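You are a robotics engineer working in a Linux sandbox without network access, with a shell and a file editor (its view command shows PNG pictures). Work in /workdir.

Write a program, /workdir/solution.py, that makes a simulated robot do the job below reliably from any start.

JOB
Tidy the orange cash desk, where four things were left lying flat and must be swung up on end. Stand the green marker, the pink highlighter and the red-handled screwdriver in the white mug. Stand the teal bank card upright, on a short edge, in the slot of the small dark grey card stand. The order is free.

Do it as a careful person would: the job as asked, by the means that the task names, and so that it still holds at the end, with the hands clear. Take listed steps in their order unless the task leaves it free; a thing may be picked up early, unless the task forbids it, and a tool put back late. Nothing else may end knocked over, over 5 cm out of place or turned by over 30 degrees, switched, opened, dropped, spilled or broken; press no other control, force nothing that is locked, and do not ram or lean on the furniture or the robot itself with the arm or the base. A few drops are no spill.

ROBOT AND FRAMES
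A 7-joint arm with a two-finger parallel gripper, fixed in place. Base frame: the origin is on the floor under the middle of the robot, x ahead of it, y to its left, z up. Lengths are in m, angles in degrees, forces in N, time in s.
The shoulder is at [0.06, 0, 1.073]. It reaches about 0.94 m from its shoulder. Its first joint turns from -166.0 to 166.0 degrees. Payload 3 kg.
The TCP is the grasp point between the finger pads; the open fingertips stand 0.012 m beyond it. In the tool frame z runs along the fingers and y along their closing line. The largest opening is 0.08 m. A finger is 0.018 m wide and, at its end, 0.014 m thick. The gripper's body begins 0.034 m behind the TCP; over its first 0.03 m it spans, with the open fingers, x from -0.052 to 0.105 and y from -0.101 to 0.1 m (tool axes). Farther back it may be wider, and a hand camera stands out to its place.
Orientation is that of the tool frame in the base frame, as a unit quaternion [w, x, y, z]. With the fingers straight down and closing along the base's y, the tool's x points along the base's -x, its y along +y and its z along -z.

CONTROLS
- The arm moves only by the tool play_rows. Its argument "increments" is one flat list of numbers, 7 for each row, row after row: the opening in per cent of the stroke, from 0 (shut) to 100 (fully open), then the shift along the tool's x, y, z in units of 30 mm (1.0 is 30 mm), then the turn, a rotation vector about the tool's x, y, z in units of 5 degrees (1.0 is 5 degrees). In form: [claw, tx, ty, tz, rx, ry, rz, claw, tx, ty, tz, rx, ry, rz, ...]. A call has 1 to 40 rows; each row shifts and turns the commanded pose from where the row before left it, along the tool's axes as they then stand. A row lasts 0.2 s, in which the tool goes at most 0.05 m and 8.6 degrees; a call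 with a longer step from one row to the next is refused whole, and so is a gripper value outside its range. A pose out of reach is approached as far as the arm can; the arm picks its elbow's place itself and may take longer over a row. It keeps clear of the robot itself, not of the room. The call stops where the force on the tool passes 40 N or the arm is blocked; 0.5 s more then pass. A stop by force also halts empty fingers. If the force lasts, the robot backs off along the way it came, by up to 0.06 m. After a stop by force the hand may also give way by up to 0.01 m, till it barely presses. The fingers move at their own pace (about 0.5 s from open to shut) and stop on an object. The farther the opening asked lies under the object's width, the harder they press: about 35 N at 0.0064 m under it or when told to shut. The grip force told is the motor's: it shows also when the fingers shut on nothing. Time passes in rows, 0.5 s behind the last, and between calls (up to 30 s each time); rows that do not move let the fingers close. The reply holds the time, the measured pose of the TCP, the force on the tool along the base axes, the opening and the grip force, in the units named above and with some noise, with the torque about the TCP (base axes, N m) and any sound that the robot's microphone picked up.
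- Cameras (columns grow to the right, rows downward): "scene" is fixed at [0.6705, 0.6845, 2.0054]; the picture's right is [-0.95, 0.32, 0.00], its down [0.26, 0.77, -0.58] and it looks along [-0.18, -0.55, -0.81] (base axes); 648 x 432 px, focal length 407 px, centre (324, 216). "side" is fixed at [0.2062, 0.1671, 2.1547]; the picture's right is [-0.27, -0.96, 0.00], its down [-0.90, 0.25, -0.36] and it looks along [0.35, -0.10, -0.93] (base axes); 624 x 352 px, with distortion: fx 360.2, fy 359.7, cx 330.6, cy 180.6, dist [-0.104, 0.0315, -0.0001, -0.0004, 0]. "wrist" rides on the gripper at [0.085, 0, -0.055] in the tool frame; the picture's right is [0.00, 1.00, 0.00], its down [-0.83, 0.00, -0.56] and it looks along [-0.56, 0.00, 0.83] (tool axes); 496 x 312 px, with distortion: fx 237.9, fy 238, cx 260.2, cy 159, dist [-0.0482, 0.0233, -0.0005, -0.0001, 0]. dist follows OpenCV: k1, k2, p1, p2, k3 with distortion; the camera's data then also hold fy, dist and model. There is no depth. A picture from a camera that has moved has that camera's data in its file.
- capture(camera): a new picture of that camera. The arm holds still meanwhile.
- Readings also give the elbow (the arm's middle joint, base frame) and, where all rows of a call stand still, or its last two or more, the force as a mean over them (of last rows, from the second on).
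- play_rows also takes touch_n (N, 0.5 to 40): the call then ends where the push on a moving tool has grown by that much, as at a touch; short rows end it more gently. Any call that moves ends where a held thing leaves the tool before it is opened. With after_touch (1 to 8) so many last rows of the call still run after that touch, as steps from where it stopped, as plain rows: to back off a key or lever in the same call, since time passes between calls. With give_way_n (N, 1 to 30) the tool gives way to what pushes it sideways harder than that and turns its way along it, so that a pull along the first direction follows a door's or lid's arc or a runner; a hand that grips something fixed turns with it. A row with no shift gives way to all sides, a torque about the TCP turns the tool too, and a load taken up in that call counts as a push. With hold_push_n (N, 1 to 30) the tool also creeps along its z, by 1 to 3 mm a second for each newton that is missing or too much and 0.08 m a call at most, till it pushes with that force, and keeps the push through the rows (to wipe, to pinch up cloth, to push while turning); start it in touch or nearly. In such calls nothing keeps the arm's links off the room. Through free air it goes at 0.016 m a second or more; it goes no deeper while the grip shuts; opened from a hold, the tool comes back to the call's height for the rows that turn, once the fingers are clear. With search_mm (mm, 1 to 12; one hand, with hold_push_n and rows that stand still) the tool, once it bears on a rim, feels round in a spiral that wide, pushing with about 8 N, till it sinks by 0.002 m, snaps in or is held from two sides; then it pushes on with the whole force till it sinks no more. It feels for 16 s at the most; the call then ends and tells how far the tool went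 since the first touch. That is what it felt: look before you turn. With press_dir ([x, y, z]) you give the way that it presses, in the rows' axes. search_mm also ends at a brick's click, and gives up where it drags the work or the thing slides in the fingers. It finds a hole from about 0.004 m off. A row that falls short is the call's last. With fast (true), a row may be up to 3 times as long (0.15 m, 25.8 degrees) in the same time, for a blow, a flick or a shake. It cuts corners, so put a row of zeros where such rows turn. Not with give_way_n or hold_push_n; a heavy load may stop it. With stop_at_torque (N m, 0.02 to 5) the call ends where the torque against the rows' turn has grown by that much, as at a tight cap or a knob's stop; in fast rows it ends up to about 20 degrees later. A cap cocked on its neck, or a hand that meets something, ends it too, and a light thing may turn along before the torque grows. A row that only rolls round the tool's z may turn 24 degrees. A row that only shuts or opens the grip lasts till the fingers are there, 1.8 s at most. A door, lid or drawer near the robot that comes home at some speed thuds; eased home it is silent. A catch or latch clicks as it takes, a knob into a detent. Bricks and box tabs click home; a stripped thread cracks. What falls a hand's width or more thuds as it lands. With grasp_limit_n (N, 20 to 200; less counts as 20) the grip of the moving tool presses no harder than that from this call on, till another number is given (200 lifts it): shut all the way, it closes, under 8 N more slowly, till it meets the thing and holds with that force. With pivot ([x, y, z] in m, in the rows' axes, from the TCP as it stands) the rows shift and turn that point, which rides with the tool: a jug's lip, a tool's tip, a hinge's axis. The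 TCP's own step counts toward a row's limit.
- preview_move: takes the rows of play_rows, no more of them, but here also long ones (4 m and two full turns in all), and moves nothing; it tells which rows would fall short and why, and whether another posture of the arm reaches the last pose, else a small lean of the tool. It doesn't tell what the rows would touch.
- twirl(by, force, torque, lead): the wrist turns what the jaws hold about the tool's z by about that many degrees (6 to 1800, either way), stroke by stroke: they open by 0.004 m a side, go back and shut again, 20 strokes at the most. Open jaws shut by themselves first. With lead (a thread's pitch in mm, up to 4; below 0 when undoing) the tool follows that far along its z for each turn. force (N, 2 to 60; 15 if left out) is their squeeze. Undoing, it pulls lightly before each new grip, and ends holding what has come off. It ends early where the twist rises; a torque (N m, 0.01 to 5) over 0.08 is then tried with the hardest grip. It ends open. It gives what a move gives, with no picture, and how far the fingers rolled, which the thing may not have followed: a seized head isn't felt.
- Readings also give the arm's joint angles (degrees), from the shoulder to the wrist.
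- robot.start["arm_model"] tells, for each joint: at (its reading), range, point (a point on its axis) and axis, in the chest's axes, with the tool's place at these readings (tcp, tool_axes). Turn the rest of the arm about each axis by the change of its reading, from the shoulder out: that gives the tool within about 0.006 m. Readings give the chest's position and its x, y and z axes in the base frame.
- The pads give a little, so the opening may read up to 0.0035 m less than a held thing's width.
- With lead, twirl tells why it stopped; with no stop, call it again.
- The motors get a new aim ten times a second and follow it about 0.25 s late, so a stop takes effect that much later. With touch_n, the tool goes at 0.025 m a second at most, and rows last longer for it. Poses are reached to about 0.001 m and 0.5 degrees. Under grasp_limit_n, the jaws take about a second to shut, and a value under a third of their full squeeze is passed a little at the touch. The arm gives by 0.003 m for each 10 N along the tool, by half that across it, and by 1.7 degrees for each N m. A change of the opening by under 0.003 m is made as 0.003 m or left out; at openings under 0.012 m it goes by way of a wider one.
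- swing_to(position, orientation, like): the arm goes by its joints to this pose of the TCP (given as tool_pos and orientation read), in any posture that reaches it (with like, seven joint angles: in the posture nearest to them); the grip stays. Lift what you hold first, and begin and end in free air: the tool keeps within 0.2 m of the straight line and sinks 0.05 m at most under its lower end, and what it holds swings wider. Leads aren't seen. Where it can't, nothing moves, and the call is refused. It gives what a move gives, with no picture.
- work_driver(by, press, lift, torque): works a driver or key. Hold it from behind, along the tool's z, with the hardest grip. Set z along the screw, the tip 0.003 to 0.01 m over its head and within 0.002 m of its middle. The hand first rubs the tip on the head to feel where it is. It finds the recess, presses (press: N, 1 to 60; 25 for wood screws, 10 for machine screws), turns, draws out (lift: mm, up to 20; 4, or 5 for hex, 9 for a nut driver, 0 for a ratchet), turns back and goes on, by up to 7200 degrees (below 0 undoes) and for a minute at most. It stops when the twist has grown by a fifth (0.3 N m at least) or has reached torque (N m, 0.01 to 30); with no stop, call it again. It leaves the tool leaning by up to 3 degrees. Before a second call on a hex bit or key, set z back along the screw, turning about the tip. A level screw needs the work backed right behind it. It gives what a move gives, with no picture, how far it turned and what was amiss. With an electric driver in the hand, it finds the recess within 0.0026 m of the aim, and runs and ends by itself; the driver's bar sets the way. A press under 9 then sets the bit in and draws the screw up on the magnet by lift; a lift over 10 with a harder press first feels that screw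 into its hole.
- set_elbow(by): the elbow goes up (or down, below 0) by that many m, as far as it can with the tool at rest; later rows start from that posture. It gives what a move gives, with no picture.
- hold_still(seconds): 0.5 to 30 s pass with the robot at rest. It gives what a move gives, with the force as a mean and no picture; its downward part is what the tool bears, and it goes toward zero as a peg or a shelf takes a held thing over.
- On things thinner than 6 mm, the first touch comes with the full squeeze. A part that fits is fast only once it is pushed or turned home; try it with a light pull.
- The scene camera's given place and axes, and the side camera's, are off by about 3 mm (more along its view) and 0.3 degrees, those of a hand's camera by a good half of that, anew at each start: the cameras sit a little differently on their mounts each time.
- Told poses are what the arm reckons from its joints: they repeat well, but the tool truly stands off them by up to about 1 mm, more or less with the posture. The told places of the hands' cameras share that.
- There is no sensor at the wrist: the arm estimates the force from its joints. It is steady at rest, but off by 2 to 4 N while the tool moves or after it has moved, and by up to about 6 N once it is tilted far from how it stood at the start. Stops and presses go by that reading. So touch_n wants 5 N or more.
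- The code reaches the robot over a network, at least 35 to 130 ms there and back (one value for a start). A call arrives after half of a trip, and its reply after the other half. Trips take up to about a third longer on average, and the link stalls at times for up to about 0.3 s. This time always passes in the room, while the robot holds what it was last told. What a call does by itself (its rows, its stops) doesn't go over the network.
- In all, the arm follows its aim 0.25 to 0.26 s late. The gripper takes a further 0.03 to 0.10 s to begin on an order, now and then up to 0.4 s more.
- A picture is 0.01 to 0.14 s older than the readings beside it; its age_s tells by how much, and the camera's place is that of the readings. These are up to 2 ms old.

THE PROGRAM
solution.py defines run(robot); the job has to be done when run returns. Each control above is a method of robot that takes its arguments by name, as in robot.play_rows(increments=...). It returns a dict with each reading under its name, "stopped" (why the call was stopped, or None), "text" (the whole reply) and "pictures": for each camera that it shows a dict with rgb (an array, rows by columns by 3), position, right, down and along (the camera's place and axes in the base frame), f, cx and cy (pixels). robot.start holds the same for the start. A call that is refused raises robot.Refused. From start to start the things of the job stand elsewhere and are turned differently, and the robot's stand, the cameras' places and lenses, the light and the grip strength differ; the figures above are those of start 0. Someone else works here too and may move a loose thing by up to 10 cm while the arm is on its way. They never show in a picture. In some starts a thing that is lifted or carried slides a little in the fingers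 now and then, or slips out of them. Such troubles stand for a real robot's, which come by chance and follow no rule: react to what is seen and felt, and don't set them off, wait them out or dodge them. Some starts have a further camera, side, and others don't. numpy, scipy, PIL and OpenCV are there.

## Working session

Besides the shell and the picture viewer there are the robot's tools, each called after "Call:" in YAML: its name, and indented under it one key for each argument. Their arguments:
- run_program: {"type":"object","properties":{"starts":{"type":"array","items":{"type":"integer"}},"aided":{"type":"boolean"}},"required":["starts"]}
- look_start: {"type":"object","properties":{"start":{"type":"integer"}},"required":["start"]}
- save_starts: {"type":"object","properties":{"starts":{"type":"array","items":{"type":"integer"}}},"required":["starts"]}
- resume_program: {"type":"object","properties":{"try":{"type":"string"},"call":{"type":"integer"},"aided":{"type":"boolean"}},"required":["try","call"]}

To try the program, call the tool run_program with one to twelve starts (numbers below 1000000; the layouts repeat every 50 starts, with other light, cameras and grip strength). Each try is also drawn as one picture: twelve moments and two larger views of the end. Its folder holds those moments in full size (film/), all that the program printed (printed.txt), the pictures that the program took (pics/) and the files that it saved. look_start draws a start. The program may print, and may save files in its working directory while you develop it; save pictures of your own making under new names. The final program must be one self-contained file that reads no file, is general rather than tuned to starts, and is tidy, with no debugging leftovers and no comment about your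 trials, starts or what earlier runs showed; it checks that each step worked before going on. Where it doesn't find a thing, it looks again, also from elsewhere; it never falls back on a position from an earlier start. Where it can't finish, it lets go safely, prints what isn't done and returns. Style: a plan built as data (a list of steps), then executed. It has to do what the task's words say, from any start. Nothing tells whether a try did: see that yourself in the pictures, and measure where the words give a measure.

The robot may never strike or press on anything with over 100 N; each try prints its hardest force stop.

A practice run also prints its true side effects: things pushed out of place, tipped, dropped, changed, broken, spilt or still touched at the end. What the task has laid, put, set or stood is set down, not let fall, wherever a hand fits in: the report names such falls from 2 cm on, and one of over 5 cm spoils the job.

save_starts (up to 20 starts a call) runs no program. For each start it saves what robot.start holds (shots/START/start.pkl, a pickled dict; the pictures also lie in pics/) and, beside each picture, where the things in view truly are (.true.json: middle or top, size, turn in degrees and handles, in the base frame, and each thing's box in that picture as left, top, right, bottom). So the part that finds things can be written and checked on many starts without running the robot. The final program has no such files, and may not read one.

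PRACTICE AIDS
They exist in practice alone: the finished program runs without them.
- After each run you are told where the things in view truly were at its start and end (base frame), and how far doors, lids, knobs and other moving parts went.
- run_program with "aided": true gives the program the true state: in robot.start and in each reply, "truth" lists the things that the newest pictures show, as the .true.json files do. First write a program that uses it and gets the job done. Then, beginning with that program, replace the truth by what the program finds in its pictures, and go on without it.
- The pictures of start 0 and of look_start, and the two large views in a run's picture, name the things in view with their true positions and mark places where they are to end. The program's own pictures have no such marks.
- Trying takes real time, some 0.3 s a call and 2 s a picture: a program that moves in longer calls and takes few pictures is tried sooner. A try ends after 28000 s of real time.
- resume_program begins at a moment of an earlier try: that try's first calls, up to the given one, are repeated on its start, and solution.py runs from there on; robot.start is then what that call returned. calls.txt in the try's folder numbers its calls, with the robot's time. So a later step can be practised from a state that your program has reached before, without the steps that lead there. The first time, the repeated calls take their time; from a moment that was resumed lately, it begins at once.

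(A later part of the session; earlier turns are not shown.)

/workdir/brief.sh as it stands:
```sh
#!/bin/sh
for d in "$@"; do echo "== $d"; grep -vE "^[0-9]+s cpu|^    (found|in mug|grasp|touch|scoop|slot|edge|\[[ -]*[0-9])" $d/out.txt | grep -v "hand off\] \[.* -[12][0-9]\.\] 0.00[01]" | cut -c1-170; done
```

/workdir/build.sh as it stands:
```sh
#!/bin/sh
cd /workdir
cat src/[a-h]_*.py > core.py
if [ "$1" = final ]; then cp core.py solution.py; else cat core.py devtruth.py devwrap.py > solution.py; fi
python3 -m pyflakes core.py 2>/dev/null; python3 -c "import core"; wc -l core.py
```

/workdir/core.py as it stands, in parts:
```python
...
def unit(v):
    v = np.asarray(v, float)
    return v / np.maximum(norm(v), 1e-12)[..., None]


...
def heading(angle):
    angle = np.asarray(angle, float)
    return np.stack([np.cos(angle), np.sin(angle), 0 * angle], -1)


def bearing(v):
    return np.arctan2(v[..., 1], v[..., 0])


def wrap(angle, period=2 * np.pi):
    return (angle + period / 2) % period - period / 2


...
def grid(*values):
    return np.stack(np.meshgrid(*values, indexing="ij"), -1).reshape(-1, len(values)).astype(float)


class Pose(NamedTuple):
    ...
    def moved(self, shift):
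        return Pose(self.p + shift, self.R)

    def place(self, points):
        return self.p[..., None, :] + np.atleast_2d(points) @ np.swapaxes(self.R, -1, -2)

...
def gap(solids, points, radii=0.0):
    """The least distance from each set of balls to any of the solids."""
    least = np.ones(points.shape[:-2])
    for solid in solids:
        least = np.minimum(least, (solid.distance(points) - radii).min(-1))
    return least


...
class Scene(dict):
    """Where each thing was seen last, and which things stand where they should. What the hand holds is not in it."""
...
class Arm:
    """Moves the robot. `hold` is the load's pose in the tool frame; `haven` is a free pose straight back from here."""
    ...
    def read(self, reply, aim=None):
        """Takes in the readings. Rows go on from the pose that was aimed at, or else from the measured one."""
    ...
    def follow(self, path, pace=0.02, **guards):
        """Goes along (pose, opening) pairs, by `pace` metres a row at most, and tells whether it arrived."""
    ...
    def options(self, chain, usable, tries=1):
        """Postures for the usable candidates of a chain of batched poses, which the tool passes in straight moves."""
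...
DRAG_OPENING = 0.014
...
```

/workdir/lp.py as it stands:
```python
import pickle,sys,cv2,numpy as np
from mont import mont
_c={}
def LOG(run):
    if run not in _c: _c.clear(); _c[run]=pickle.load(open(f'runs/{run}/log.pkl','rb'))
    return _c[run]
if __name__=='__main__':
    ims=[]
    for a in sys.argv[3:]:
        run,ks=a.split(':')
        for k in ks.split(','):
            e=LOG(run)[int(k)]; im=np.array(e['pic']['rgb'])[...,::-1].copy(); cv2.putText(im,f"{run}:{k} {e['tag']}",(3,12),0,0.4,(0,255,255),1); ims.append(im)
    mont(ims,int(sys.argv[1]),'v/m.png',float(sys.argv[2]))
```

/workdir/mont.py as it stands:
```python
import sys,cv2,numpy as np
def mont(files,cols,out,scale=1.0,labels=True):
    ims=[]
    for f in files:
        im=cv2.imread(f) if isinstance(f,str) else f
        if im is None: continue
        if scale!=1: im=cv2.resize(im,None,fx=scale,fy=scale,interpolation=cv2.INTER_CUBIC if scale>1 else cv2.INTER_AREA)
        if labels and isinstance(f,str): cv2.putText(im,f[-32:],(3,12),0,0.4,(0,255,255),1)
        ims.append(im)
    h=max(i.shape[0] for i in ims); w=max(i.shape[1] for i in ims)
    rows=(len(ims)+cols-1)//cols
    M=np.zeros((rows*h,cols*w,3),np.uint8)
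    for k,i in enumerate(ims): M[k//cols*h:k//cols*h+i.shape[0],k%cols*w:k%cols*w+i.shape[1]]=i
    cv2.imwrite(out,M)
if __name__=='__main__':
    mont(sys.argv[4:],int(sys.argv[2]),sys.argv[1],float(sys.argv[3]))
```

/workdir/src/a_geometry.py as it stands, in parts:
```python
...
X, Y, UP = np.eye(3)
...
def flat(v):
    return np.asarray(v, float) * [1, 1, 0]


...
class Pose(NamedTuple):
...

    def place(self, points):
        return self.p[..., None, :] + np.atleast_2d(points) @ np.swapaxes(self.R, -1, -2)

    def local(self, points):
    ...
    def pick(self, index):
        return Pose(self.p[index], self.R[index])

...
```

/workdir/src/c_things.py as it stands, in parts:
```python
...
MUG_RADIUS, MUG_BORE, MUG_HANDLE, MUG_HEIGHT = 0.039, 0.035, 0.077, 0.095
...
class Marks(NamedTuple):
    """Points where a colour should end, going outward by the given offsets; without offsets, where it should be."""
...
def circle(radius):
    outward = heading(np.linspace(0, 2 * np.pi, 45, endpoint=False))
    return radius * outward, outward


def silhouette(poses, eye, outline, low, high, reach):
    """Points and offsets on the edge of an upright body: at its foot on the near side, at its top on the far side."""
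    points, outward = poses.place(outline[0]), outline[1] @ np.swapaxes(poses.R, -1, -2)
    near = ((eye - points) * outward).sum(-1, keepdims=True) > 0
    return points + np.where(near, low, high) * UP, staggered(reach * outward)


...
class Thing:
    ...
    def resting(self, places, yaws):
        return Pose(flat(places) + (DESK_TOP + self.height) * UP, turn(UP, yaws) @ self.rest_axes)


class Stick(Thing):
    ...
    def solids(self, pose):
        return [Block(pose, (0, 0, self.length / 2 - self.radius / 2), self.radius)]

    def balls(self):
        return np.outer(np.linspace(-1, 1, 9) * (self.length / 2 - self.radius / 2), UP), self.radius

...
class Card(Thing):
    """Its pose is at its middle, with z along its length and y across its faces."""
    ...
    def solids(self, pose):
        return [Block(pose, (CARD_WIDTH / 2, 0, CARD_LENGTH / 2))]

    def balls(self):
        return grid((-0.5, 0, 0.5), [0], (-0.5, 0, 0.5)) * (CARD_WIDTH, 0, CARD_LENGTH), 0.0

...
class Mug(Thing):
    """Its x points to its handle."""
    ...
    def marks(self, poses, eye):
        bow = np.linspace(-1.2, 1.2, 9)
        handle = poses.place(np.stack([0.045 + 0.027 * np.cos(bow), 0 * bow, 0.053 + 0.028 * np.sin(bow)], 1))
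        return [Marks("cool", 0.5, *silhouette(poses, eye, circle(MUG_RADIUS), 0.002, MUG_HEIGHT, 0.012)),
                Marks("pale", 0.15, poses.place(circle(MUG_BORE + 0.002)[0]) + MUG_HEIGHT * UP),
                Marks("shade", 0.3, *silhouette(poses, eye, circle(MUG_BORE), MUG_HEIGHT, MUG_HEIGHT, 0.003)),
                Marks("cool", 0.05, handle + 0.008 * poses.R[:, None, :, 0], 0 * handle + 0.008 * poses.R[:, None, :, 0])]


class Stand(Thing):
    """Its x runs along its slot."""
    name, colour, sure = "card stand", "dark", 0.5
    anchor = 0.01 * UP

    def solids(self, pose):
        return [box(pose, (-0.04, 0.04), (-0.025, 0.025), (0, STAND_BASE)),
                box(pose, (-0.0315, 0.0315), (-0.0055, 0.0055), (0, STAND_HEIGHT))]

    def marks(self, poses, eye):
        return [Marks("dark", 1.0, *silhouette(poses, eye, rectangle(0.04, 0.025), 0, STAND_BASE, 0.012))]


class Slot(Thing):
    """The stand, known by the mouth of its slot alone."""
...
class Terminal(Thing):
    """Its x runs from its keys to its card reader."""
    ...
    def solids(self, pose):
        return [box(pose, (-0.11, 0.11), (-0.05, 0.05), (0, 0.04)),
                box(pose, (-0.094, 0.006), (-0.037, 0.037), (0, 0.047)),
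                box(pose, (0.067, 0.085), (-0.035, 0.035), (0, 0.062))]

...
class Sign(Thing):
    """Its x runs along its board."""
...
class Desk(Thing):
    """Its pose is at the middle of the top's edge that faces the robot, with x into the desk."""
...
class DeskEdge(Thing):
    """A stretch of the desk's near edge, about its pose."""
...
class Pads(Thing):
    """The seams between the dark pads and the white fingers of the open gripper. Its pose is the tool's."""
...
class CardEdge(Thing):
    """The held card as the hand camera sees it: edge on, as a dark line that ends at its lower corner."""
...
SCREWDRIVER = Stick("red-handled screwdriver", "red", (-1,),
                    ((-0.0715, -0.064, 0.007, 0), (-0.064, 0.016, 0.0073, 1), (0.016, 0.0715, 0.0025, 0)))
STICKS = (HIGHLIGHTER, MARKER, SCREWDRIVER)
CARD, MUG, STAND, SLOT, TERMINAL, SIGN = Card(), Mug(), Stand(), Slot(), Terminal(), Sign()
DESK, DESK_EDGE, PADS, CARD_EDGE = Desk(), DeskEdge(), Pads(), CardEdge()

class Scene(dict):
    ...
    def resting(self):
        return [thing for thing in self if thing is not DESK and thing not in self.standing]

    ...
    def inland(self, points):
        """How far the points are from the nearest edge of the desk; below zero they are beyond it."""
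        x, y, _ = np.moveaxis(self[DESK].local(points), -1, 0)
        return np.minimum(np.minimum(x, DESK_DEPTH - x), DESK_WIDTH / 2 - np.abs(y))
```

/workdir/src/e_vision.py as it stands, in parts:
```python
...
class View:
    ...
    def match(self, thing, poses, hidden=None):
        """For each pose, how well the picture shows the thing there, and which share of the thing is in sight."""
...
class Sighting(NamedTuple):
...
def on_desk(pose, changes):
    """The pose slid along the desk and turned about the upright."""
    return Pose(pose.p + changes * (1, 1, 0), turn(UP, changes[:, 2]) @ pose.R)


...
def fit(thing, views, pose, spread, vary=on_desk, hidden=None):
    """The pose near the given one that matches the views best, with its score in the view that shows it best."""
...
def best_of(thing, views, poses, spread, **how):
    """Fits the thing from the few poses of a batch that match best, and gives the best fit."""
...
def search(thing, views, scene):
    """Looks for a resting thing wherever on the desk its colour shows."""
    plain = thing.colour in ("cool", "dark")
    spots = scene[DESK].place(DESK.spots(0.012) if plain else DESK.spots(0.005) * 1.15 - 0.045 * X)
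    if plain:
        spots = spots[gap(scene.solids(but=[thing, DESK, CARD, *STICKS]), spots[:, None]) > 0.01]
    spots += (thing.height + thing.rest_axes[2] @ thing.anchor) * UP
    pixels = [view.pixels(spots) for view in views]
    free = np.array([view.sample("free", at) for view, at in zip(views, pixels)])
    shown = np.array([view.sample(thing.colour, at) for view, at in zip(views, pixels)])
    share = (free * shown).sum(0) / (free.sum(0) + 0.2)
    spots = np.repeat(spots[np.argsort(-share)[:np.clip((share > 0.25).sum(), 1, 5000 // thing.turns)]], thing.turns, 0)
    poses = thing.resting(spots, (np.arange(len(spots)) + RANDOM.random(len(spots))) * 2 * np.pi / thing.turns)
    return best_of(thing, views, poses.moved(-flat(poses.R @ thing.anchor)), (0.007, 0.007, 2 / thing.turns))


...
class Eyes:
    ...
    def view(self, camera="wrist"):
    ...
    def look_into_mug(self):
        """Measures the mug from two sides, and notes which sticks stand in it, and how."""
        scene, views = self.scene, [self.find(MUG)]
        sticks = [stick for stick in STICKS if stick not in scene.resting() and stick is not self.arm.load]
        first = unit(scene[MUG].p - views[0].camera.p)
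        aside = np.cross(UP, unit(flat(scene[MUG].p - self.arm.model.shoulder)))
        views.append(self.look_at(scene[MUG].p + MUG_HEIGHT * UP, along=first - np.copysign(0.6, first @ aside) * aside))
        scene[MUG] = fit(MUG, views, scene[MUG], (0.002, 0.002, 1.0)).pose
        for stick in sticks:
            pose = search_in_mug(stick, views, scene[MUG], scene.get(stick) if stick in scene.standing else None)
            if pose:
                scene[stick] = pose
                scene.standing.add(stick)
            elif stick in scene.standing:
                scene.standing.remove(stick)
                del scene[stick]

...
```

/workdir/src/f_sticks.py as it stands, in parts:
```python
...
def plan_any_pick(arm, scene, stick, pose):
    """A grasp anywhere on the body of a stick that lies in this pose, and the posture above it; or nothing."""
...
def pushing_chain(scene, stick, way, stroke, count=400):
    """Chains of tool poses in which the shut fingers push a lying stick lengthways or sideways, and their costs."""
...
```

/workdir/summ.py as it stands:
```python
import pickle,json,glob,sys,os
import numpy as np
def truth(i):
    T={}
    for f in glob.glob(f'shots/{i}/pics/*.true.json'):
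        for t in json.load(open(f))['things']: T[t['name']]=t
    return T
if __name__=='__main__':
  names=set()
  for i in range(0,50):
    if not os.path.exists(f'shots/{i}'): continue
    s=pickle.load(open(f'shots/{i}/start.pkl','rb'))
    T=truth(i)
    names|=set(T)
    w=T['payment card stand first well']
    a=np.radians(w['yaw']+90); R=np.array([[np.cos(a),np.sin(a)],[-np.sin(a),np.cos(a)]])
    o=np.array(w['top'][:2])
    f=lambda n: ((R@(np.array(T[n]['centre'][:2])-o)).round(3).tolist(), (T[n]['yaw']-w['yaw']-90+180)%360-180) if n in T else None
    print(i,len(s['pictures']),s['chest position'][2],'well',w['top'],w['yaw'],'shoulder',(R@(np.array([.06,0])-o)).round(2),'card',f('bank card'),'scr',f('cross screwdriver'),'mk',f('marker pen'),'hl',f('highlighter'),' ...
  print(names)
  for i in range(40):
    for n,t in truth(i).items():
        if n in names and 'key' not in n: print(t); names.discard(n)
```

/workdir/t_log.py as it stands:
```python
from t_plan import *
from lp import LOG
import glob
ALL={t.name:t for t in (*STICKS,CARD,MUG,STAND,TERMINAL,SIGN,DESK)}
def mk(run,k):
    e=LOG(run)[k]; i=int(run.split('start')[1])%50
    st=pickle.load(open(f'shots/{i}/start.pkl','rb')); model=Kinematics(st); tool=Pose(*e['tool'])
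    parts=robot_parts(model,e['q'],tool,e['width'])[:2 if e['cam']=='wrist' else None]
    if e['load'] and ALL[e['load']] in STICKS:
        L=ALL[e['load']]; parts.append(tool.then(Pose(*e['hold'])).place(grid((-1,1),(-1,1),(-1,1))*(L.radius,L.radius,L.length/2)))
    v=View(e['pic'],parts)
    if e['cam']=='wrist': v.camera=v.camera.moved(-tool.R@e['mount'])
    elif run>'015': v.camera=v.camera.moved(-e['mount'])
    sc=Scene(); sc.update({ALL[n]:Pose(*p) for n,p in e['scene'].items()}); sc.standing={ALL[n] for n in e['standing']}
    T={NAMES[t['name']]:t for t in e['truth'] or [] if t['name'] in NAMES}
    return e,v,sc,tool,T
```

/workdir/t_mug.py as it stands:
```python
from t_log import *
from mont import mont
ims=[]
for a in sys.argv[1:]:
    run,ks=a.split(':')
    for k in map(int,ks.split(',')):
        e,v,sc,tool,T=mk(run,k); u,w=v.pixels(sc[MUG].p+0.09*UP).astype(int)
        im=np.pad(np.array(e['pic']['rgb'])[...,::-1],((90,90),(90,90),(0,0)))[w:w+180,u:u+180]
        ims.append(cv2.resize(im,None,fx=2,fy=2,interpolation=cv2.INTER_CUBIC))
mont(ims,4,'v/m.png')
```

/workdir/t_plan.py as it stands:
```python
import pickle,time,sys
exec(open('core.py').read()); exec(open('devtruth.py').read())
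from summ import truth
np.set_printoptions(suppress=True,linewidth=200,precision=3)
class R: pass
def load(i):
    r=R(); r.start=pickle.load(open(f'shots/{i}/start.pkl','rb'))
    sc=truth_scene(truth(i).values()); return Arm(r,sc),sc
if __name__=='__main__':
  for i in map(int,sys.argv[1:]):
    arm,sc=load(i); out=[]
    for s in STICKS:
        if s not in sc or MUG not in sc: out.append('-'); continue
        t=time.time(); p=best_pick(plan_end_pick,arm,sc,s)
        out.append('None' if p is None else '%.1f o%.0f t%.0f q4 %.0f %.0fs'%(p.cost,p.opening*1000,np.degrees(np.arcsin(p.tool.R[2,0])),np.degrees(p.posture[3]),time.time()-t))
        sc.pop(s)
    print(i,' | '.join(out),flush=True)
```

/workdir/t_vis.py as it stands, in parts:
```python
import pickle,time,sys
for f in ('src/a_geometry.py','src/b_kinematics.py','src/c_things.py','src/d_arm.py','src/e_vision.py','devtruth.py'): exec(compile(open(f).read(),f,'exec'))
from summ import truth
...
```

```bash
cd /workdir && ./brief.sh runs/017_start*
```

```text
== runs/017_start13
    [truly moved] pink highlighter [0.74, 0.383, 1.118] [0.516, 0.608, 1.119] set_down  17
    [stop] play_rows stopped in row 7: the held thing left the tool; the commanded pose is now the measured one [0.5618, 0.1443, 1.175] [1.2, -0.8, 2.4] 254.7
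red-handled screwdriver, pick_up: the red-handled screwdriver slipped out of the fingers
   NOT in mug red [1.108, 1.127]
All four things stand where they should.
END 428.1 [('green', [1.117, 1.252], 90), ('cool', [1.11, 1.205], 0), ('pink', [1.116, 1.24], 99), ('red', [1.116, 1.26], 8), ('teal', [1.122, 1.208], 3), ('dark', [1.11,
== runs/017_start14
    [truly moved] pink highlighter [0.701, 0.122, 1.118] [0.764, 0.146, 1.118] pick_up pink 16
pink highlighter, pick_up: the pink highlighter is no longer where it was
    [stop] play_rows stopped in row 8: the held thing left the tool; the commanded pose is now the measured one [0.4586, 0.3466, 1.1799] [0.1, 0.5, -1.1] 157.0
green marker, pick_up: the green marker slipped out of the fingers
   NOT in mug green [1.107, 1.13]
    [stop] play_rows stopped in row 8: the held thing left the tool; the commanded pose is now the measured one [0.383, 0.3089, 1.198] [-1.3, 0.0, -1.5] 334.6
teal bank card, scoop_up: the hand did not get where it should (stopped in row 8: the held thing left the tool; the commanded pose is now the measured one)
    [refused] swing_to [22.4, -49.5, -14.9, 135.1, -40.1, 83.5, -85.0] [10.6, -68.9, -14.2, 145.3, -32.8, 70.7, -46.8]
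    [in hand off] [-2.  0.  5.] 0.001 pic 103
All four things stand where they should.
END 446.8 [('green', [1.116, 1.253], 102), ('cool', [1.11, 1.205], 0), ('pink', [1.117, 1.24], 100), ('red', [1.116, 1.259], 11), ('teal', [1.122, 1.208], 2), ('dark', [1
== runs/017_start15
    [truly moved] red-handled screwdriver [0.462, -0.328, 1.117] [0.561, -0.249, 1.117] set_down  50
All four things stand where they should.
END 374.9 [('green', [1.115, 1.253], 99), ('cool', [1.11, 1.205], 0), ('pink', [1.116, 1.24], 101), ('red', [1.115, 1.259], 13), ('teal', [1.122, 1.208], 3), ('dark', [1.
== runs/017_start16
    [stop] play_rows stopped in row 2: the force on the tool passed its limit at 40 N (the readings are from af [0.4348, 0.3869, 1.1241] [0.9, -0.9, -1.0] 265.4
All four things stand where they should.
END 367.0 [('green', [1.115, 1.253], 99), ('cool', [1.11, 1.205], 0), ('pink', [1.116, 1.24], 99), ('red', [1.114, 1.258], 16), ('teal', [1.122, 1.208], 0), ('dark', [1.1
== runs/017_start17
    [in hand off] [-2.  0.  5.] 0.0157 pic 19
    [in hand off] [-2.  0.  5.] 0.0157 pic 20
    [in hand off] [-2.  0.  5.] 0.0157 pic 21
    [in hand off] [-2.  0.  5.] 0.0157 pic 22
    [truly moved] red-handled screwdriver [0.609, 0.145, 1.117] [0.529, 0.126, 1.117] pick_up red 48
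red-handled screwdriver, pick_up: the red-handled screwdriver is no longer where it was
red-handled screwdriver, pick_up: found no way to get at the red-handled screwdriver
red-handled screwdriver, pick_up: found no way to get at the red-handled screwdriver
red-handled screwdriver, pick_up: found no way to get at the red-handled screwdriver
red-handled screwdriver, pick_up: found no way to get at the red-handled screwdriver
red-handled screwdriver, pick_up: found no way to get at the red-handled screwdriver
red-handled screwdriver, pick_up: found no way to get at the red-handled screwdriver
    [in hand off] [-0.  0. -6.] 0.001 pic 103
    [in hand off] [-0. -1. -6.] 0.001 pic 104
red-handled screwdriver, pick_up: found no way to get at the red-handled screwdriver
red-handled screwdriver, pick_up: found no way to get at the red-handled screwdriver
red-handled screwdriver, pick_up: found no way to get at the red-handled screwdriver
red-handled screwdriver, pick_up: found no way to get at the red-handled screwdriver
red-handled screwdriver, pick_up: found no way to get at the red-handled screwdriver
red-handled screwdriver, pick_up: found no way to get at the red-handled screwdriver
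red-handled screwdriver, pick_up: found no way to get at the red-handled screwdriver
Not done: red-handled screwdriver
END 613.2 [('green', [1.116, 1.253], 98), ('cool', [1.11, 1.205], 0), ('pink', [1.117, 1.239], 90), ('red', [1.109, 1.125], 90), ('teal', [1.122, 1.208], 2), ('dark', [1.
== runs/017_start18
    [other posture] [35.6, 14.0, -76.8, 65.9, 54.0, 101.7, 91.7] [-16.   5. -11.  68.  38.  94.  97.]
    [truly moved] green marker [0.659, 0.251, 1.119] [0.718, 0.299, 1.118] pick_up green 30
green marker, pick_up: the green marker was moved
    [stop] play_rows stopped in row 7: the held thing left the tool; the commanded pose is now the measured one [0.6648, 0.303, 1.1735] [0.4, 1.9, -1.1] 156.7
green marker, pick_up: the green marker slipped out of the fingers
   NOT in mug green [1.104, 1.132]
All four things stand where they should.
END 381.4 [('green', [1.116, 1.254], 87), ('cool', [1.11, 1.205], 0), ('pink', [1.116, 1.24], 93), ('red', [1.115, 1.26], 10), ('teal', [1.122, 1.208], 2), ('dark', [1.11
== runs/017_start19
    [refused] swing_to [40.1, 17.7, -5.4, 61.0, 45.5, 76.7, -81.2] [31.4, 29.3, 7.0, 54.7, 71.6, 83.7, -76.2]
All four things stand where they should.
END 330.8 [('green', [1.116, 1.254], 98), ('cool', [1.11, 1.205], 0), ('pink', [1.116, 1.24], 93), ('red', [1.115, 1.258], 14), ('teal', [1.122, 1.208], 0), ('dark', [1.1
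== runs/017_start6
    [truly moved] pink highlighter [0.721, 0.429, 1.118] [0.678, 0.406, 1.118] push pink 15
    [truly moved] pink highlighter [0.678, 0.406, 1.118] [0.696, -0.035, 1.118] set_down  20
    [truly moved] pink highlighter [0.696, -0.035, 1.118] [0.772, -0.084, 1.118] set_down  23
pink highlighter, pick_up: the pink highlighter is no longer where it was
    [truly moved] pink highlighter [0.772, -0.084, 1.118] [0.761, -0.053, 1.118] push pink 31
    [stop] play_rows stopped in row 2: the force on the tool passed its limit at 40 N (the readings are from af [0.5022, 0.4328, 1.1237] [-2.0, -0.9, -0.3] 372.3
All four things stand where they should.
END 466.9 [('green', [1.116, 1.254], 98), ('cool', [1.11, 1.205], 0), ('pink', [1.116, 1.238], 83), ('red', [1.112, 1.24], 34), ('teal', [1.122, 1.208], 2), ('dark', [1.1
```

```bash
cd /workdir && grep -n -B8 -A6 "passed its limit" runs/017_start16/out.txt | cut -c1-220; grep -n -B6 -A4 "265\.[0-9]" runs/017_start16/calls.txt | cut -c1-260; grep -n -B8 -A6 "passed its limit" runs/017_start6/out.txt | cut -c1-220; cat runs/017_start16/printed.txt | head; grep -l "passed its limit" runs/01[3-7]*/out.txt
```

```text
36-    in mug pink err [ 2  1 -2] lean 11.0 [1.116, 1.24]
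37-    in mug green err [ 0  3 -2] lean 13.0 [1.115, 1.253]
38-    in mug red err [ 4 -9 -5] lean 26.0 [1.114, 1.258]
39-236s cpu88 p57 locate teal
40-    found card stand [ 0.119 -0.374  0.   ] err [0 0 0]
41-245s cpu89 p60 slide_over_edge teal
42-    found teal bank card [0.058 0.117 0.   ] err [1 0 0]
43-    scoop 0.092 [-0. 24.] 1.0
44:    [stop] play_rows stopped in row 2: the force on the tool passed its limit at 40 N (the readings are from af [0.4348, 0.3869, 1.1241] [0.9, -0.9, -1.0] 265.4
45-    found teal bank card [0.057 0.117 0.   ] err [1 0 0]
46-    found teal bank card [0.014 0.093 0.   ] err [-1  0  0]
47-293s cpu100 p70 scoop_up teal
48-    scoop 0.093 [-0. 24.] 1.0
49-312s cpu101 p74 square_up teal
50-    touch [ 0.1 -0.3 15.3]
138-138 256.6 s capture
139-139 256.8 s capture
140-140 260.4 s play_rows
141-141 260.5 s capture
142-142 263.0 s play_rows
143-143 264.4 s play_rows
144:144 265.4 s play_rows
145-145 266.8 s play_rows
146-146 268.6 s play_rows
147-147 270.4 s swing_to
148-148 270.5 s capture
52-    in mug pink err [ 2 -2 -2] lean 16.0 [1.116, 1.238]
53-    in mug green err [ 2  0 -2] lean 12.0 [1.116, 1.254]
54-    in mug red err [-17   2  11] lean 7.0 [1.112, 1.24]
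55-348s cpu96 p75 locate teal
56-    found card stand [ 0.121 -0.372  0.   ] err [-1 -2  0]
57-354s cpu96 p78 slide_over_edge teal
58-    found teal bank card [0.06  0.118 0.   ] err [ 2 -1  0]
59-    scoop 0.068 [ 0. 30.] 1.0
60:    [stop] play_rows stopped in row 2: the force on the tool passed its limit at 40 N (the readings are from af [0.5022, 0.4328, 1.1237] [-2.0, -0.9, -0.3] 372.3
61-    found teal bank card [0.057 0.119 0.   ] err [2 0 0]
62-    found teal bank card [0.013 0.069 0.   ] err [1 0 0]
63-400s cpu106 p88 scoop_up teal
64-    scoop 0.069 [ 0. 30.] 1.0
65-419s cpu107 p92 square_up teal
66-    touch [-0.6 -0.5 15.8]
runs/017_start16/out.txt
runs/017_start6/out.txt
```

View /workdir/runs/017_start17/film.png

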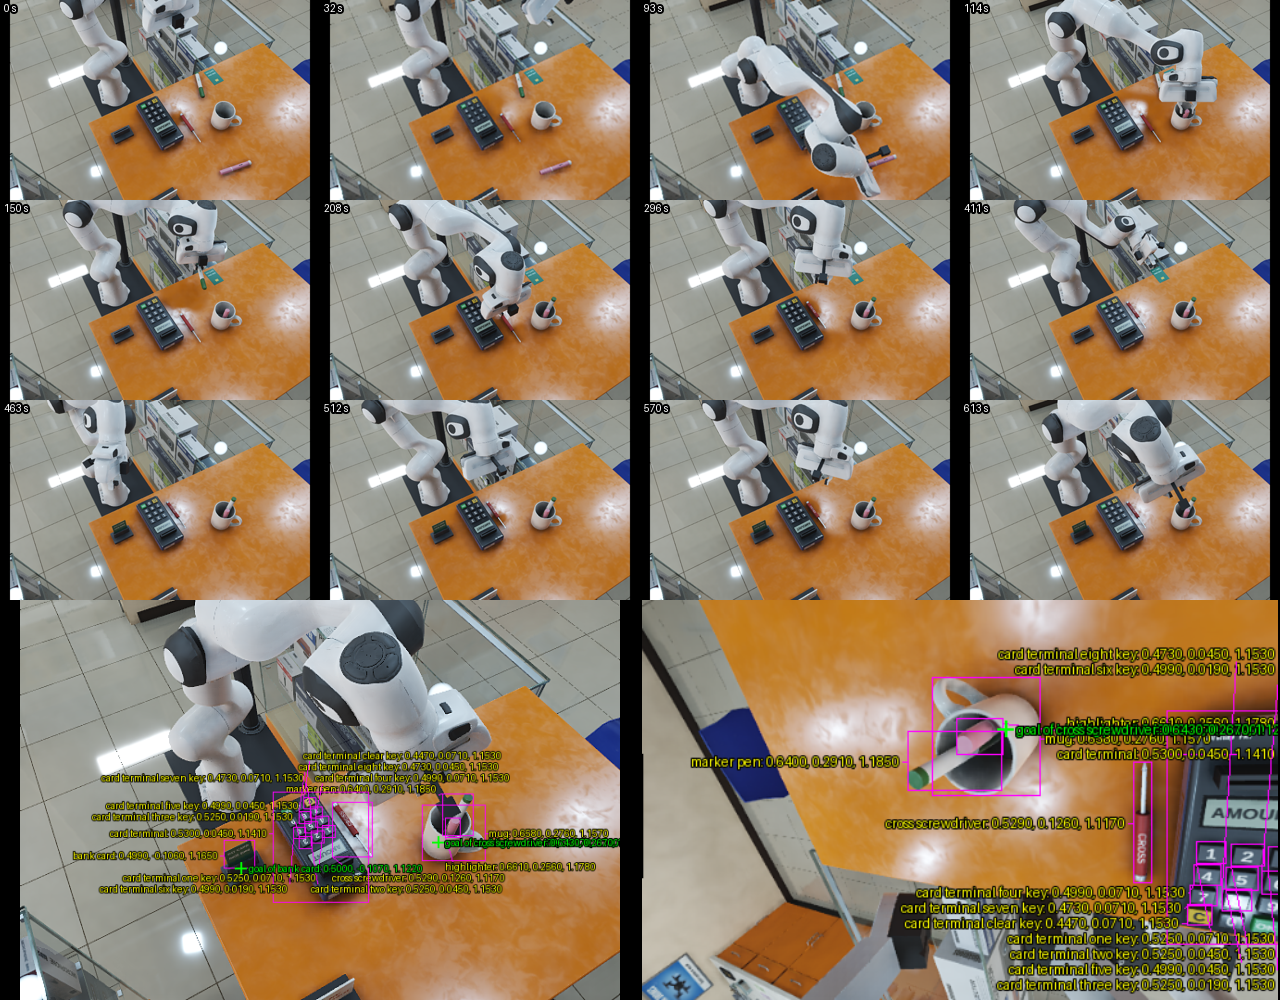

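```bash
cd /workdir && cat > t_p17.py <<'EOF'
from t_log import *
run='017_start17'; L=LOG(run); e,v,sc,tool,T=mk(run,len(L)-1)
arm,_=load(17); arm.scene=sc; s=SCREWDRIVER
for k,p in sc.items(): print(k.name,p.p,p.R[:,2] if k in STICKS else p.R[:,0])
pose,others=sc[s],sc.solids(but=[s,DESK,CARD])
for stroke, quarter in grid((0.03, 0.05, 0.08, 0.11, 0.14), range(4)):
    way = heading(bearing(pose.R[:, 2]) + quarter * np.pi / 2)
    track = pose.place(s.balls()[0]) + np.linspace(0, stroke + 0.01, 8)[:, None, None] * way
    space = gap(others, track, s.radius)
    chain, cost = pushing_chain(sc, s, way, stroke)
    found = arm.options(chain, np.isfinite(cost), 2)
    print(stroke,way.round(1),space.min().round(3),sc.inland(track[-1]).min().round(3),np.isfinite(cost).sum(),len(found.index),bool(plan_any_pick(arm, sc, s, pose.moved((stroke - 0.01) * way))))
EOF
python3 t_p17.py
```

```text
orange desk [0.381 0.27  1.11 ] [ 1.    -0.003  0.   ]
card terminal [0.531 0.046 1.11 ] [1.    0.006 0.   ]
white mug [0.644 0.266 1.11 ] [-0.873 -0.488  0.   ]
card stand [ 0.5   -0.107  1.11 ] [ 0.006 -1.     0.   ]
sign [ 0.804 -0.108  1.11 ] [-0.012  1.     0.   ]
red-handled screwdriver [0.528 0.126 1.117] [1.    0.022 0.   ]
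pink highlighter [0.662 0.257 1.177] [ 0.018 -0.029  0.999]
green marker [0.64  0.288 1.183] [-0.027  0.186  0.982]
teal bank card [ 0.5   -0.107  1.165] [ 0.006 -1.     0.   ]
0.03 [1. 0. 0.] 0.021 0.119 80 113 False
0.03 [-0.  1.  0.] 0.021 0.078 0 0 False
0.03 [-1. -0.  0.] 0.021 0.039 12 18 False
0.03 [ 0. -1.  0.] -0.015 0.08 1 2 False
0.05 [1. 0. 0.] 0.021 0.139 50 72 False
0.05 [-0.  1.  0.] 0.021 0.078 0 0 True
0.05 [-1. -0.  0.] 0.021 0.019 5 6 False
0.05 [ 0. -1.  0.] -0.015 0.081 0 0 False
0.08 [1. 0. 0.] 0.021 0.169 25 40 False
0.08 [-0.  1.  0.] -0.001 0.077 0 0 True
0.08 [-1. -0.  0.] 0.021 -0.011 5 6 True
0.08 [ 0. -1.  0.] -0.015 0.081 0 0 False
0.11 [1. 0. 0.] 0.021 0.199 17 26 False
0.11 [-0.  1.  0.] -0.009 0.076 0 0 True
0.11 [-1. -0.  0.] 0.021 -0.041 4 4 True
0.11 [ 0. -1.  0.] -0.015 0.082 0 0 False
0.14 [1. 0. 0.] 0.021 0.229 13 19 False
0.14 [-0.  1.  0.] -0.013 0.075 0 0 True
0.14 [-1. -0.  0.] 0.021 -0.071 9 13 True
0.14 [ 0. -1.  0.] -0.015 0.083 0 0 False
```

```bash
cd /workdir && cat > t_handle.py <<'EOF'
from t_log import *
for d in sys.argv[1:]:
    run=d[5:]; L=LOG(run); yaw=None; out=[]; last=None
    for k,e in enumerate(L):
        for t in e['truth'] or []:
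            if t['name']=='mug': yaw=t['yaw']
        if 'white mug' in e['scene'] and yaw is not None:
            b=bearing(e['scene']['white mug'][1][:,0])
            if b!=last: out.append(f"{k}:{abs(np.degrees(wrap(b-np.radians(yaw)))):.0f}"); last=b
    print(run,' '.join(out))
EOF
python3 t_handle.py runs/017_start* runs/015_start*; python3 - <<'EOF'
import sys; sys.path.insert(0,'/workdir')
from summ import truth
T=truth(17)
for k,t in T.items():
    if 'terminal' in k and ('five' in k or 'key' not in k or 'enter' in k) or k=='mug': print(k,{a:b for a,b in t.items() if a not in('box',)})
EOF
```

```text
017_start13 9:2 12:138 13:145 28:5 29:5 32:3 33:5 44:5 45:3 48:63 49:6 56:4 57:5 70:3 71:2 90:2
017_start14 9:106 12:2 13:1 20:0 21:0 32:2 33:3 36:7 37:7 44:4 45:2 58:9 59:6 62:6 63:6 74:2 75:5 108:2
017_start15 10:4 13:5 14:5 25:5 26:6 29:6 30:1 41:4 42:5 45:2 46:4 61:6 62:5 81:6
017_start16 9:2 12:178 13:5 24:7 25:7 28:5 29:3 40:24 41:6 44:5 45:3 56:6 57:4 80:5
017_start17 9:5 12:45 13:6 24:5 25:4 28:46 29:4 40:4 41:4 44:71 45:6 52:42 53:2 58:54 59:5 63:71 64:2 68:45 69:3 73:52 74:4 82:5 83:4 111:69 112:3 115:36 116:4 120:42 121:3 125:7 126:5 130:143 131:161 139:5 140:2 144:39 145:2 149:139 150:2 154:177
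017_start18 9:117 12:2 13:6 24:4 25:5 28:5 29:4 35:2 36:0 43:4 44:6 57:5 58:150 61:5 62:5 73:156 74:156 93:4
017_start19 9:1 12:3 13:3 24:179 25:171 28:6 29:6 40:6 41:4 44:1 45:3 56:114 57:107 76:2
017_start6 8:5 11:63 12:3 27:5 28:103 42:5 43:2 46:23 47:1 58:6 59:7 62:157 63:162 74:87 75:55 98:12
015_start10 9:6 12:4 13:3 24:69 25:4 28:1 29:0 36:94 37:5 44:6 45:1 48:4 49:4 60:44 61:1 80:15
015_start11 9:6 12:5 13:1 24:94 25:1 28:1 29:7 40:163 41:163 44:6 45:6 56:6 57:2 64:1 65:0 103:5
015_start12 9:7 12:6 13:3 24:5 25:5 28:5 29:54 40:5 41:5 44:6 45:5 52:6 53:33 68:3 69:4 88:145
015_start5 10:5 13:2 14:5 25:2 26:3 29:7 30:6 41:4 42:4 45:2 46:1 57:6 58:3 84:1
015_start6 8:2 11:29 12:28 18:159 19:61 24:154 25:37 29:48 30:6 34:48 35:80 40:9 41:13 45:144 46:144 50:48 51:46 62:43 63:44 66:44 67:42 78:5 79:54 98:99 99:7 102:4 103:4 107:8 108:6 112:2 113:58 117:111 118:23 124:10 125:118 126:119 130:122 131:124 135:32 136:41 140:75
015_start9 8:11 11:5 12:2 23:98 24:2 27:165 28:166 35:4 36:2 43:166 44:74 47:7 48:7 59:11 60:5 83:163
mug {'name': 'mug', 'centre': [0.658, 0.276, 1.157], 'size': [0.116, 0.078, 0.095], 'yaw': 32.0, 'tilt': 0, 'foot_top_z': [1.11, 1.205], 'handles': [[0.704, 0.304, 1.165]]}
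card terminal enter key {'name': 'card terminal enter key', 'centre': [0.447, 0.019, 1.153], 'handles': [[0.447, 0.019, 1.156]], 'moves': 'slides', 'axis': [0.0, 0.0, -1.0], 'now': -0.0, 'shut_open': [0.0, 0.003]}
card terminal five key {'name': 'card terminal five key', 'centre': [0.499, 0.045, 1.153], 'handles': [[0.499, 0.045, 1.156]], 'moves': 'slides', 'axis': [0.0, 0.0, -1.0], 'now': -0.0, 'shut_open': [0.0, 0.003]}
```

```bash
cd /workdir && python3 t_mug.py 017_start17:129,130,153,154 017_start6:61,62,73,74 017_start19:23,24,55,56
```

```text
(no output)
```

View /workdir/v/m.png

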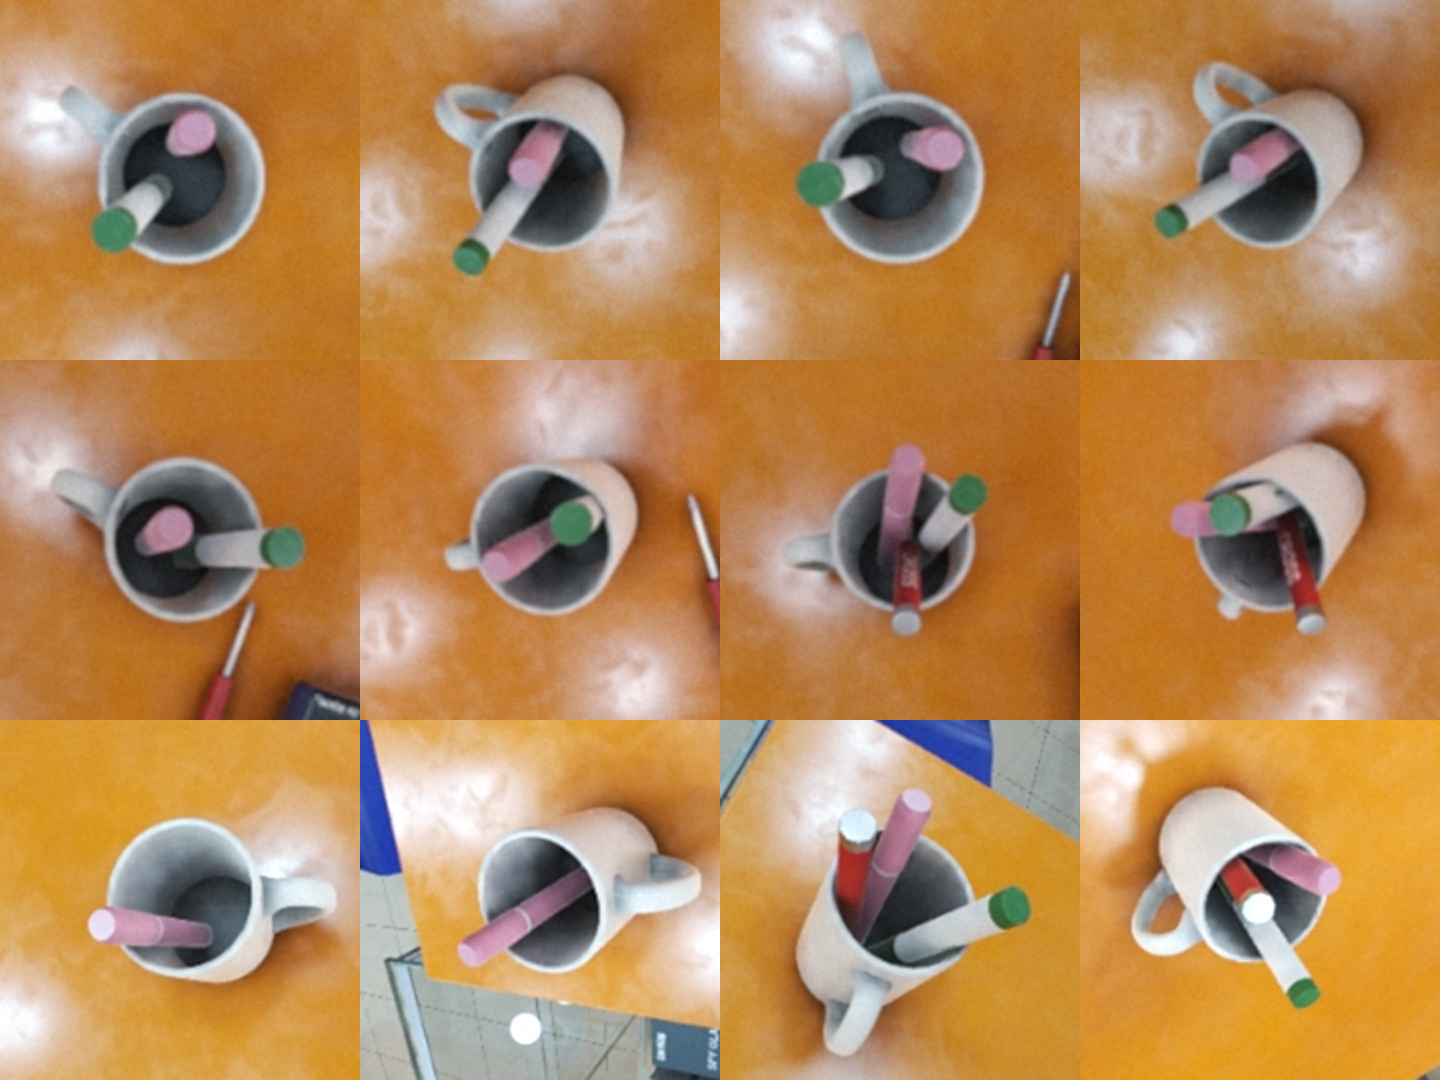

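```bash
cd /workdir && cat > t_handle2.py <<'EOF'
from t_log import *
class H(Thing):
    def __init__(s,w1,w2,col='cool'): s.w=(w1,w2); s.col=col
    def marks(self, poses, eye):
        radial = heading(np.repeat(np.linspace(-1.2, 1.4, 15), 2))[:, [0, 2, 1]]
        centres = poses.place((0.045, 0, 0.054) + 0.027 * radial)
        outward = np.resize([-0.0055, 0.0055], (30, 1)) * unit(np.cross(np.cross(radial, Y) @ np.swapaxes(poses.R, -1, -2), centres - eye))
        return [Marks(self.col, self.w[0], centres + outward, 0.5 * outward), Marks("cool", self.w[1], centres)]
Hs=[H(1,0),H(0.7,0.3),H(0.5,0.5),H(0.3,0.7)]
E=[]
for d in sys.argv[1:]:
    run=d[5:]; L=LOG(run)
    for k in range(1,len(L)):
        if L[k]['tag'].startswith('check_') and 'slot' not in L[k]['tag'] and L[k-1]['tag']==L[k]['tag'] and L[k-1]['cam']=='wrist' and L[k]['cam']=='wrist':
            _,v0,_,_,T0=mk(run,k-1); e,v,sc,tool,T=mk(run,k); T={**T0,**T}
            if MUG not in T: continue
            yaws=np.radians(np.arange(0,360,3)); poses=MUG.resting(np.tile(sc[MUG].p,(120,1)),yaws)
            E.append([np.degrees(wrap(yaws[np.argmax(sum(w.match(h,poses)[0] for w in vs))]-np.radians(T[MUG]['yaw']))) for vs in ([v0],[v0,v]) for h in Hs])
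E=np.abs(np.array(E)); print(len(E),(E>12).sum(0),np.median(E,0),E.max(0))
EOF
python3 t_handle2.py runs/017_start* runs/015_start* runs/014_start*
```

```text
92 [21 18 16 15  5  1  1  0] [1. 1. 1. 1. 1. 1. 1. 1.] [177. 177. 177. 177. 145.  16.  16.   7.]
```

```bash
cd /workdir && python3 - <<'EOF'
p='src/c_things.py'; s=open(p).read()
old=s[s.index("        bow = np.linspace(-1.2, 1.2, 9)"):s.index("class Stand(Thing):")]
new='''        return [Marks("cool", 0.5, *silhouette(poses, eye, circle(MUG_RADIUS), 0.002, MUG_HEIGHT, 0.012)),
                Marks("pale", 0.15, poses.place(circle(MUG_BORE + 0.002)[0]) + MUG_HEIGHT * UP),
                Marks("shade", 0.3, *silhouette(poses, eye, circle(MUG_BORE), MUG_HEIGHT, MUG_HEIGHT, 0.003))]


class Handle(Thing):
    """The mug, known by the bow of its handle alone."""

    def marks(self, poses, eye):
        radial = heading(np.repeat(np.linspace(-1.2, 1.4, 15), 2))[:, [0, 2, 1]]
        centres, along = poses.place((0.045, 0, 0.054) + 0.027 * radial), poses.turned(np.cross(radial, Y))
        outward = np.resize([-0.0055, 0.0055], (30, 1)) * unit(np.cross(along, centres - eye))
        return [Marks("cool", 0.35, centres + outward, outward / 2), Marks("cool", 0.65, centres)]


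'''
s=s.replace(old,new)
s=s.replace("points, outward = poses.place(outline[0]), outline[1] @ np.swapaxes(poses.R, -1, -2)","points, outward = poses.place(outline[0]), poses.turned(outline[1])")
s=s.replace("(-0.037, 0.037), (0, 0.047))","(-0.037, 0.037), (0, 0.0465))")
open(p,'w').write(s)
p='src/a_geometry.py'; s=open(p).read()
s=s.replace("""    def place(self, points):
        return self.p[..., None, :] + np.atleast_2d(points) @ np.swapaxes(self.R, -1, -2)
""","""    def turned(self, directions):
        return np.atleast_2d(directions) @ np.swapaxes(self.R, -1, -2)

    def place(self, points):
        return self.p[..., None, :] + self.turned(points)
""")
open(p,'w').write(s)
p='src/e_vision.py'; s=open(p).read()
s=s.replace("""    return best_of(thing, views, poses.moved(-flat(poses.R @ thing.anchor)), (0.007, 0.007, 2 / thing.turns))
""","""    found = best_of(thing, views, poses.moved(-flat(poses.R @ thing.anchor)), (0.007, 0.007, 2 / thing.turns))
    return Sighting(search_handle(views, found.pose), found.score) if thing is MUG else found


def search_handle(views, mug):
    poses = on_desk(mug, grid([0], [0], np.radians(np.arange(0, 360, 3))))
    return poses.pick(np.argmax(sum(view.match(HANDLE, poses)[0] for view in views)))
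""")
s=s.replace("scene[MUG] = fit(MUG, views, scene[MUG], (0.002, 0.002, 1.0)).pose","scene[MUG] = search_handle(views, fit(MUG, views, scene[MUG], (0.002, 0.002), shifted).pose)")
open(p,'w').write(s)
p='src/c_things.py'; s=open(p).read()
s=s.replace("""CARD, MUG, STAND, SLOT, TERMINAL, SIGN = Card(), Mug(), Stand(), Slot(), Terminal(), Sign()
DESK, DESK_EDGE, PADS, CARD_EDGE = Desk(), DeskEdge(), Pads(), CardEdge()""","""CARD, MUG, STAND, TERMINAL, SIGN, DESK = Card(), Mug(), Stand(), Terminal(), Sign(), Desk()
CARD_EDGE, HANDLE, SLOT, DESK_EDGE, PADS = CardEdge(), Handle(), Slot(), DeskEdge(), Pads()""")
open(p,'w').write(s)
EOF
./build.sh; grep -n "^14[1-6] " runs/017_start16/calls.txt; ls runs/017_start16; grep -h -A3 "scoop 0" runs/017_start1[3-9]/out.txt | grep -E "touch" | head -20
```

```text
1642 core.py
141:141 260.5 s capture
142:142 263.0 s play_rows
143:143 264.4 s play_rows
144:144 265.4 s play_rows
145:145 266.8 s play_rows
146:146 268.6 s play_rows
calls.txt
film
film.png
log.pkl
out.txt
pics
printed.txt
solution.py
    touch [-0.2  0.9 14.5]
    touch [ 0.2  0.6 13.4]
    touch [-0.2 -0.4 16.3]
    touch [ 0.1 -0.3 15.3]
    touch [ 0.4  0.  16. ]
    touch [ 0.5 -0.2 18.3]
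```

```bash
cd /workdir && cat > e7.py <<'EOF'


def run(robot):
    np.set_printoptions(suppress=True,precision=4)
    arm=Arm(robot,Scene()); arm.opening=DRAG_OPENING
    print(robot.start['text'][:900]); print(arm.tool.R)
    class Rb:
        def play_rows(s,**k):
            r=robot.play_rows(**k); print(r['stopped'],r['tool_pos'],r['wrist_force'],r['joint angles'],r['time_s']); return r
    arm.robot=Rb()
    arm.follow([(arm.tool.moved(np.array([-0.044,-0.025,0])),arm.opening)],0.003,hold_push_n=5)
EOF
cat core.py e7.py > solution.py
```

```text
(no output)
```

Call:
resume_program:
  try: "017_start16"
  call: 143

```text
start 16: the program ran to its end; ended at 265 s after 1 calls; force stops 1, the hardest at 40 N; side effects: none; picture: runs/018_start16/film.png
truly, at the start (base frame, m): marker pen middle [0.513, 0.277, 1.119], turned 110.0 degrees; mug middle [0.805, 0.392, 1.157], turned -41.0 degrees; highlighter middle [0.814, 0.204, 1.118], turned -104.0 degrees; cross screwdriver middle [0.609, 0.145, 1.117], turned -90.0 degrees; bank card middle [0.437, 0.385, 1.11], turned -90.0 degrees; payment card stand first well top [0.5, -0.105, 1.122], turned -90.0 degrees; card terminal clear key middle [0.447, 0.071, 1.153], slid to -0.0 (shut 0.0, open 0.003); card terminal seven key middle [0.473, 0.071, 1.153], slid to -0.0 (shut 0.0, open 0.003); card terminal zero key middle [0.447, 0.045, 1.153], slid to -0.0 (shut 0.0, open 0.003)
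truly, at the end (base frame, m): marker pen middle [0.797, 0.382, 1.184], turned -84.0 degrees; mug middle [0.805, 0.392, 1.157], turned -41.0 degrees; highlighter middle [0.784, 0.424, 1.178], turned 135.0 degrees; cross screwdriver middle [0.77, 0.407, 1.186], turned 149.0 degrees; bank card middle [0.437, 0.385, 1.11], turned -90.0 degrees; payment card stand first well top [0.5, -0.105, 1.122], turned -90.0 degrees; card terminal clear key middle [0.447, 0.071, 1.153], slid to -0.0 (shut 0.0, open 0.003); card terminal seven key middle [0.473, 0.071, 1.153], slid to -0.0 (shut 0.0, open 0.003); card terminal four key middle [0.499, 0.071, 1.153], slid to -0.0 (shut 0.0, open 0.003); camera box middle [0.271, 0.503, 0.865], turned 1.0 degrees; card terminal one key middle [0.525, 0.071, 1.153], slid to -0.0 (shut 0.0, open 0.003); card terminal zero key middle [0.447, 0.045, 1.153], slid to -0.0 (shut 0.0, open 0.003); card terminal eight key middle [0.473, 0.045, 1.153], slid to -0.0 (shut 0.0, open 0.003); card terminal five key middle [0.499, 0.045, 1.153], slid to -0.0 (shut 0.0, open 0.003); card terminal two key middle [0.525, 0.045, 1.153], slid to -0.0 (shut 0.0, open 0.003); card terminal middle [0.53, 0.045, 1.141], turned -90.0 degrees
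truly, parts that move: card terminal clear key slides from 0 (shut) to 3 (open) mm: -0 at the start, -0 to -0 on the way, -0 at the end; card terminal seven key slides from 0 (shut) to 3 (open) mm: -0 at the start, -0 to -0 on the way, -0 at the end; card terminal zero key slides from 0 (shut) to 3 (open) mm: -0 at the start, -0 to -0 on the way, -0 at the end; card terminal four key slides from 0 (shut) to 3 (open) mm: -0 at the start, -0 to -0 on the way, -0 at the end; card terminal eight key slides from 0 (shut) to 3 (open) mm: -0 at the start, -0 to -0 on the way, -0 at the end; card terminal one key slides from 0 (shut) to 3 (open) mm: -0 at the start, -0 to -0 on the way, -0 at the end; card terminal enter key slides from 0 (shut) to 3 (open) mm: -0 at the start, -0 to -0 on the way, -0 at the end; card terminal five key slides from 0 (shut) to 3 (open) mm: -0 at the start, -0 to -0 on the way, -0 at the end
time_s: 264.4
tool_pos: [0.435, 0.3868, 1.1238]
orientation: [-0.003, 0.995, -0.1, -0.016]
wrist_force: [0.3, -1.4, 6.0]
mean force: [0.4, -1.19, 4.57]
moment: [-0.02, -0.08, -0.01]
gripper_width: 0.0139
grasp_force: 0.0
joint angles: [44.9, -2.9, 0.4, 114.0, 1.8, 69.9, -123.8]
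elbow: [0.1062, 0.0469, 1.393]
joints allow a turn about the tool's z of: [240.0, -80.0]
chest position: [-0.0, -0.0001, 1.0732]
chest axes: [[1.0, 0.0, 0.0001], [0.0, 1.0, 0.0001], [-0.0001, -0.0001, 1.0]]
[[ 0.9795 -0.199  -0.0312]
 [-0.1988 -0.98    0.0092]
 [-0.0324 -0.0028 -0.9995]]
stopped in row 2: the force on the tool passed its limit at 40 N (the readings are from after the stop); the commanded pose is now the measured one [0.4349, 0.3869, 1.1241] [0.9, -0.9, -1.0] [44.9, -2.9, 0.4, 113.8, 1.9, 70.2, -123.8] 265.4
```

```bash
cd /workdir && cat > e7.py <<'EOF'


def run(robot):
    np.set_printoptions(suppress=True,precision=4)
    arm=Arm(robot,Scene()); arm.opening=DRAG_OPENING
    class Rb:
        def play_rows(s,**k):
            r=robot.play_rows(**k); print((r['stopped'] or '')[:50],r['tool_pos'],r['wrist_force'],r['time_s']); return r
    arm.robot=Rb()
    for i in range(3): arm.follow([(arm.aim,arm.opening)]*2)
    for i in range(8): arm.follow([(arm.aim.moved(np.array([-0.00087,-0.0005,0])),arm.opening)],0.003)
EOF
cat core.py e7.py > solution.py
```

```text
(no output)
```

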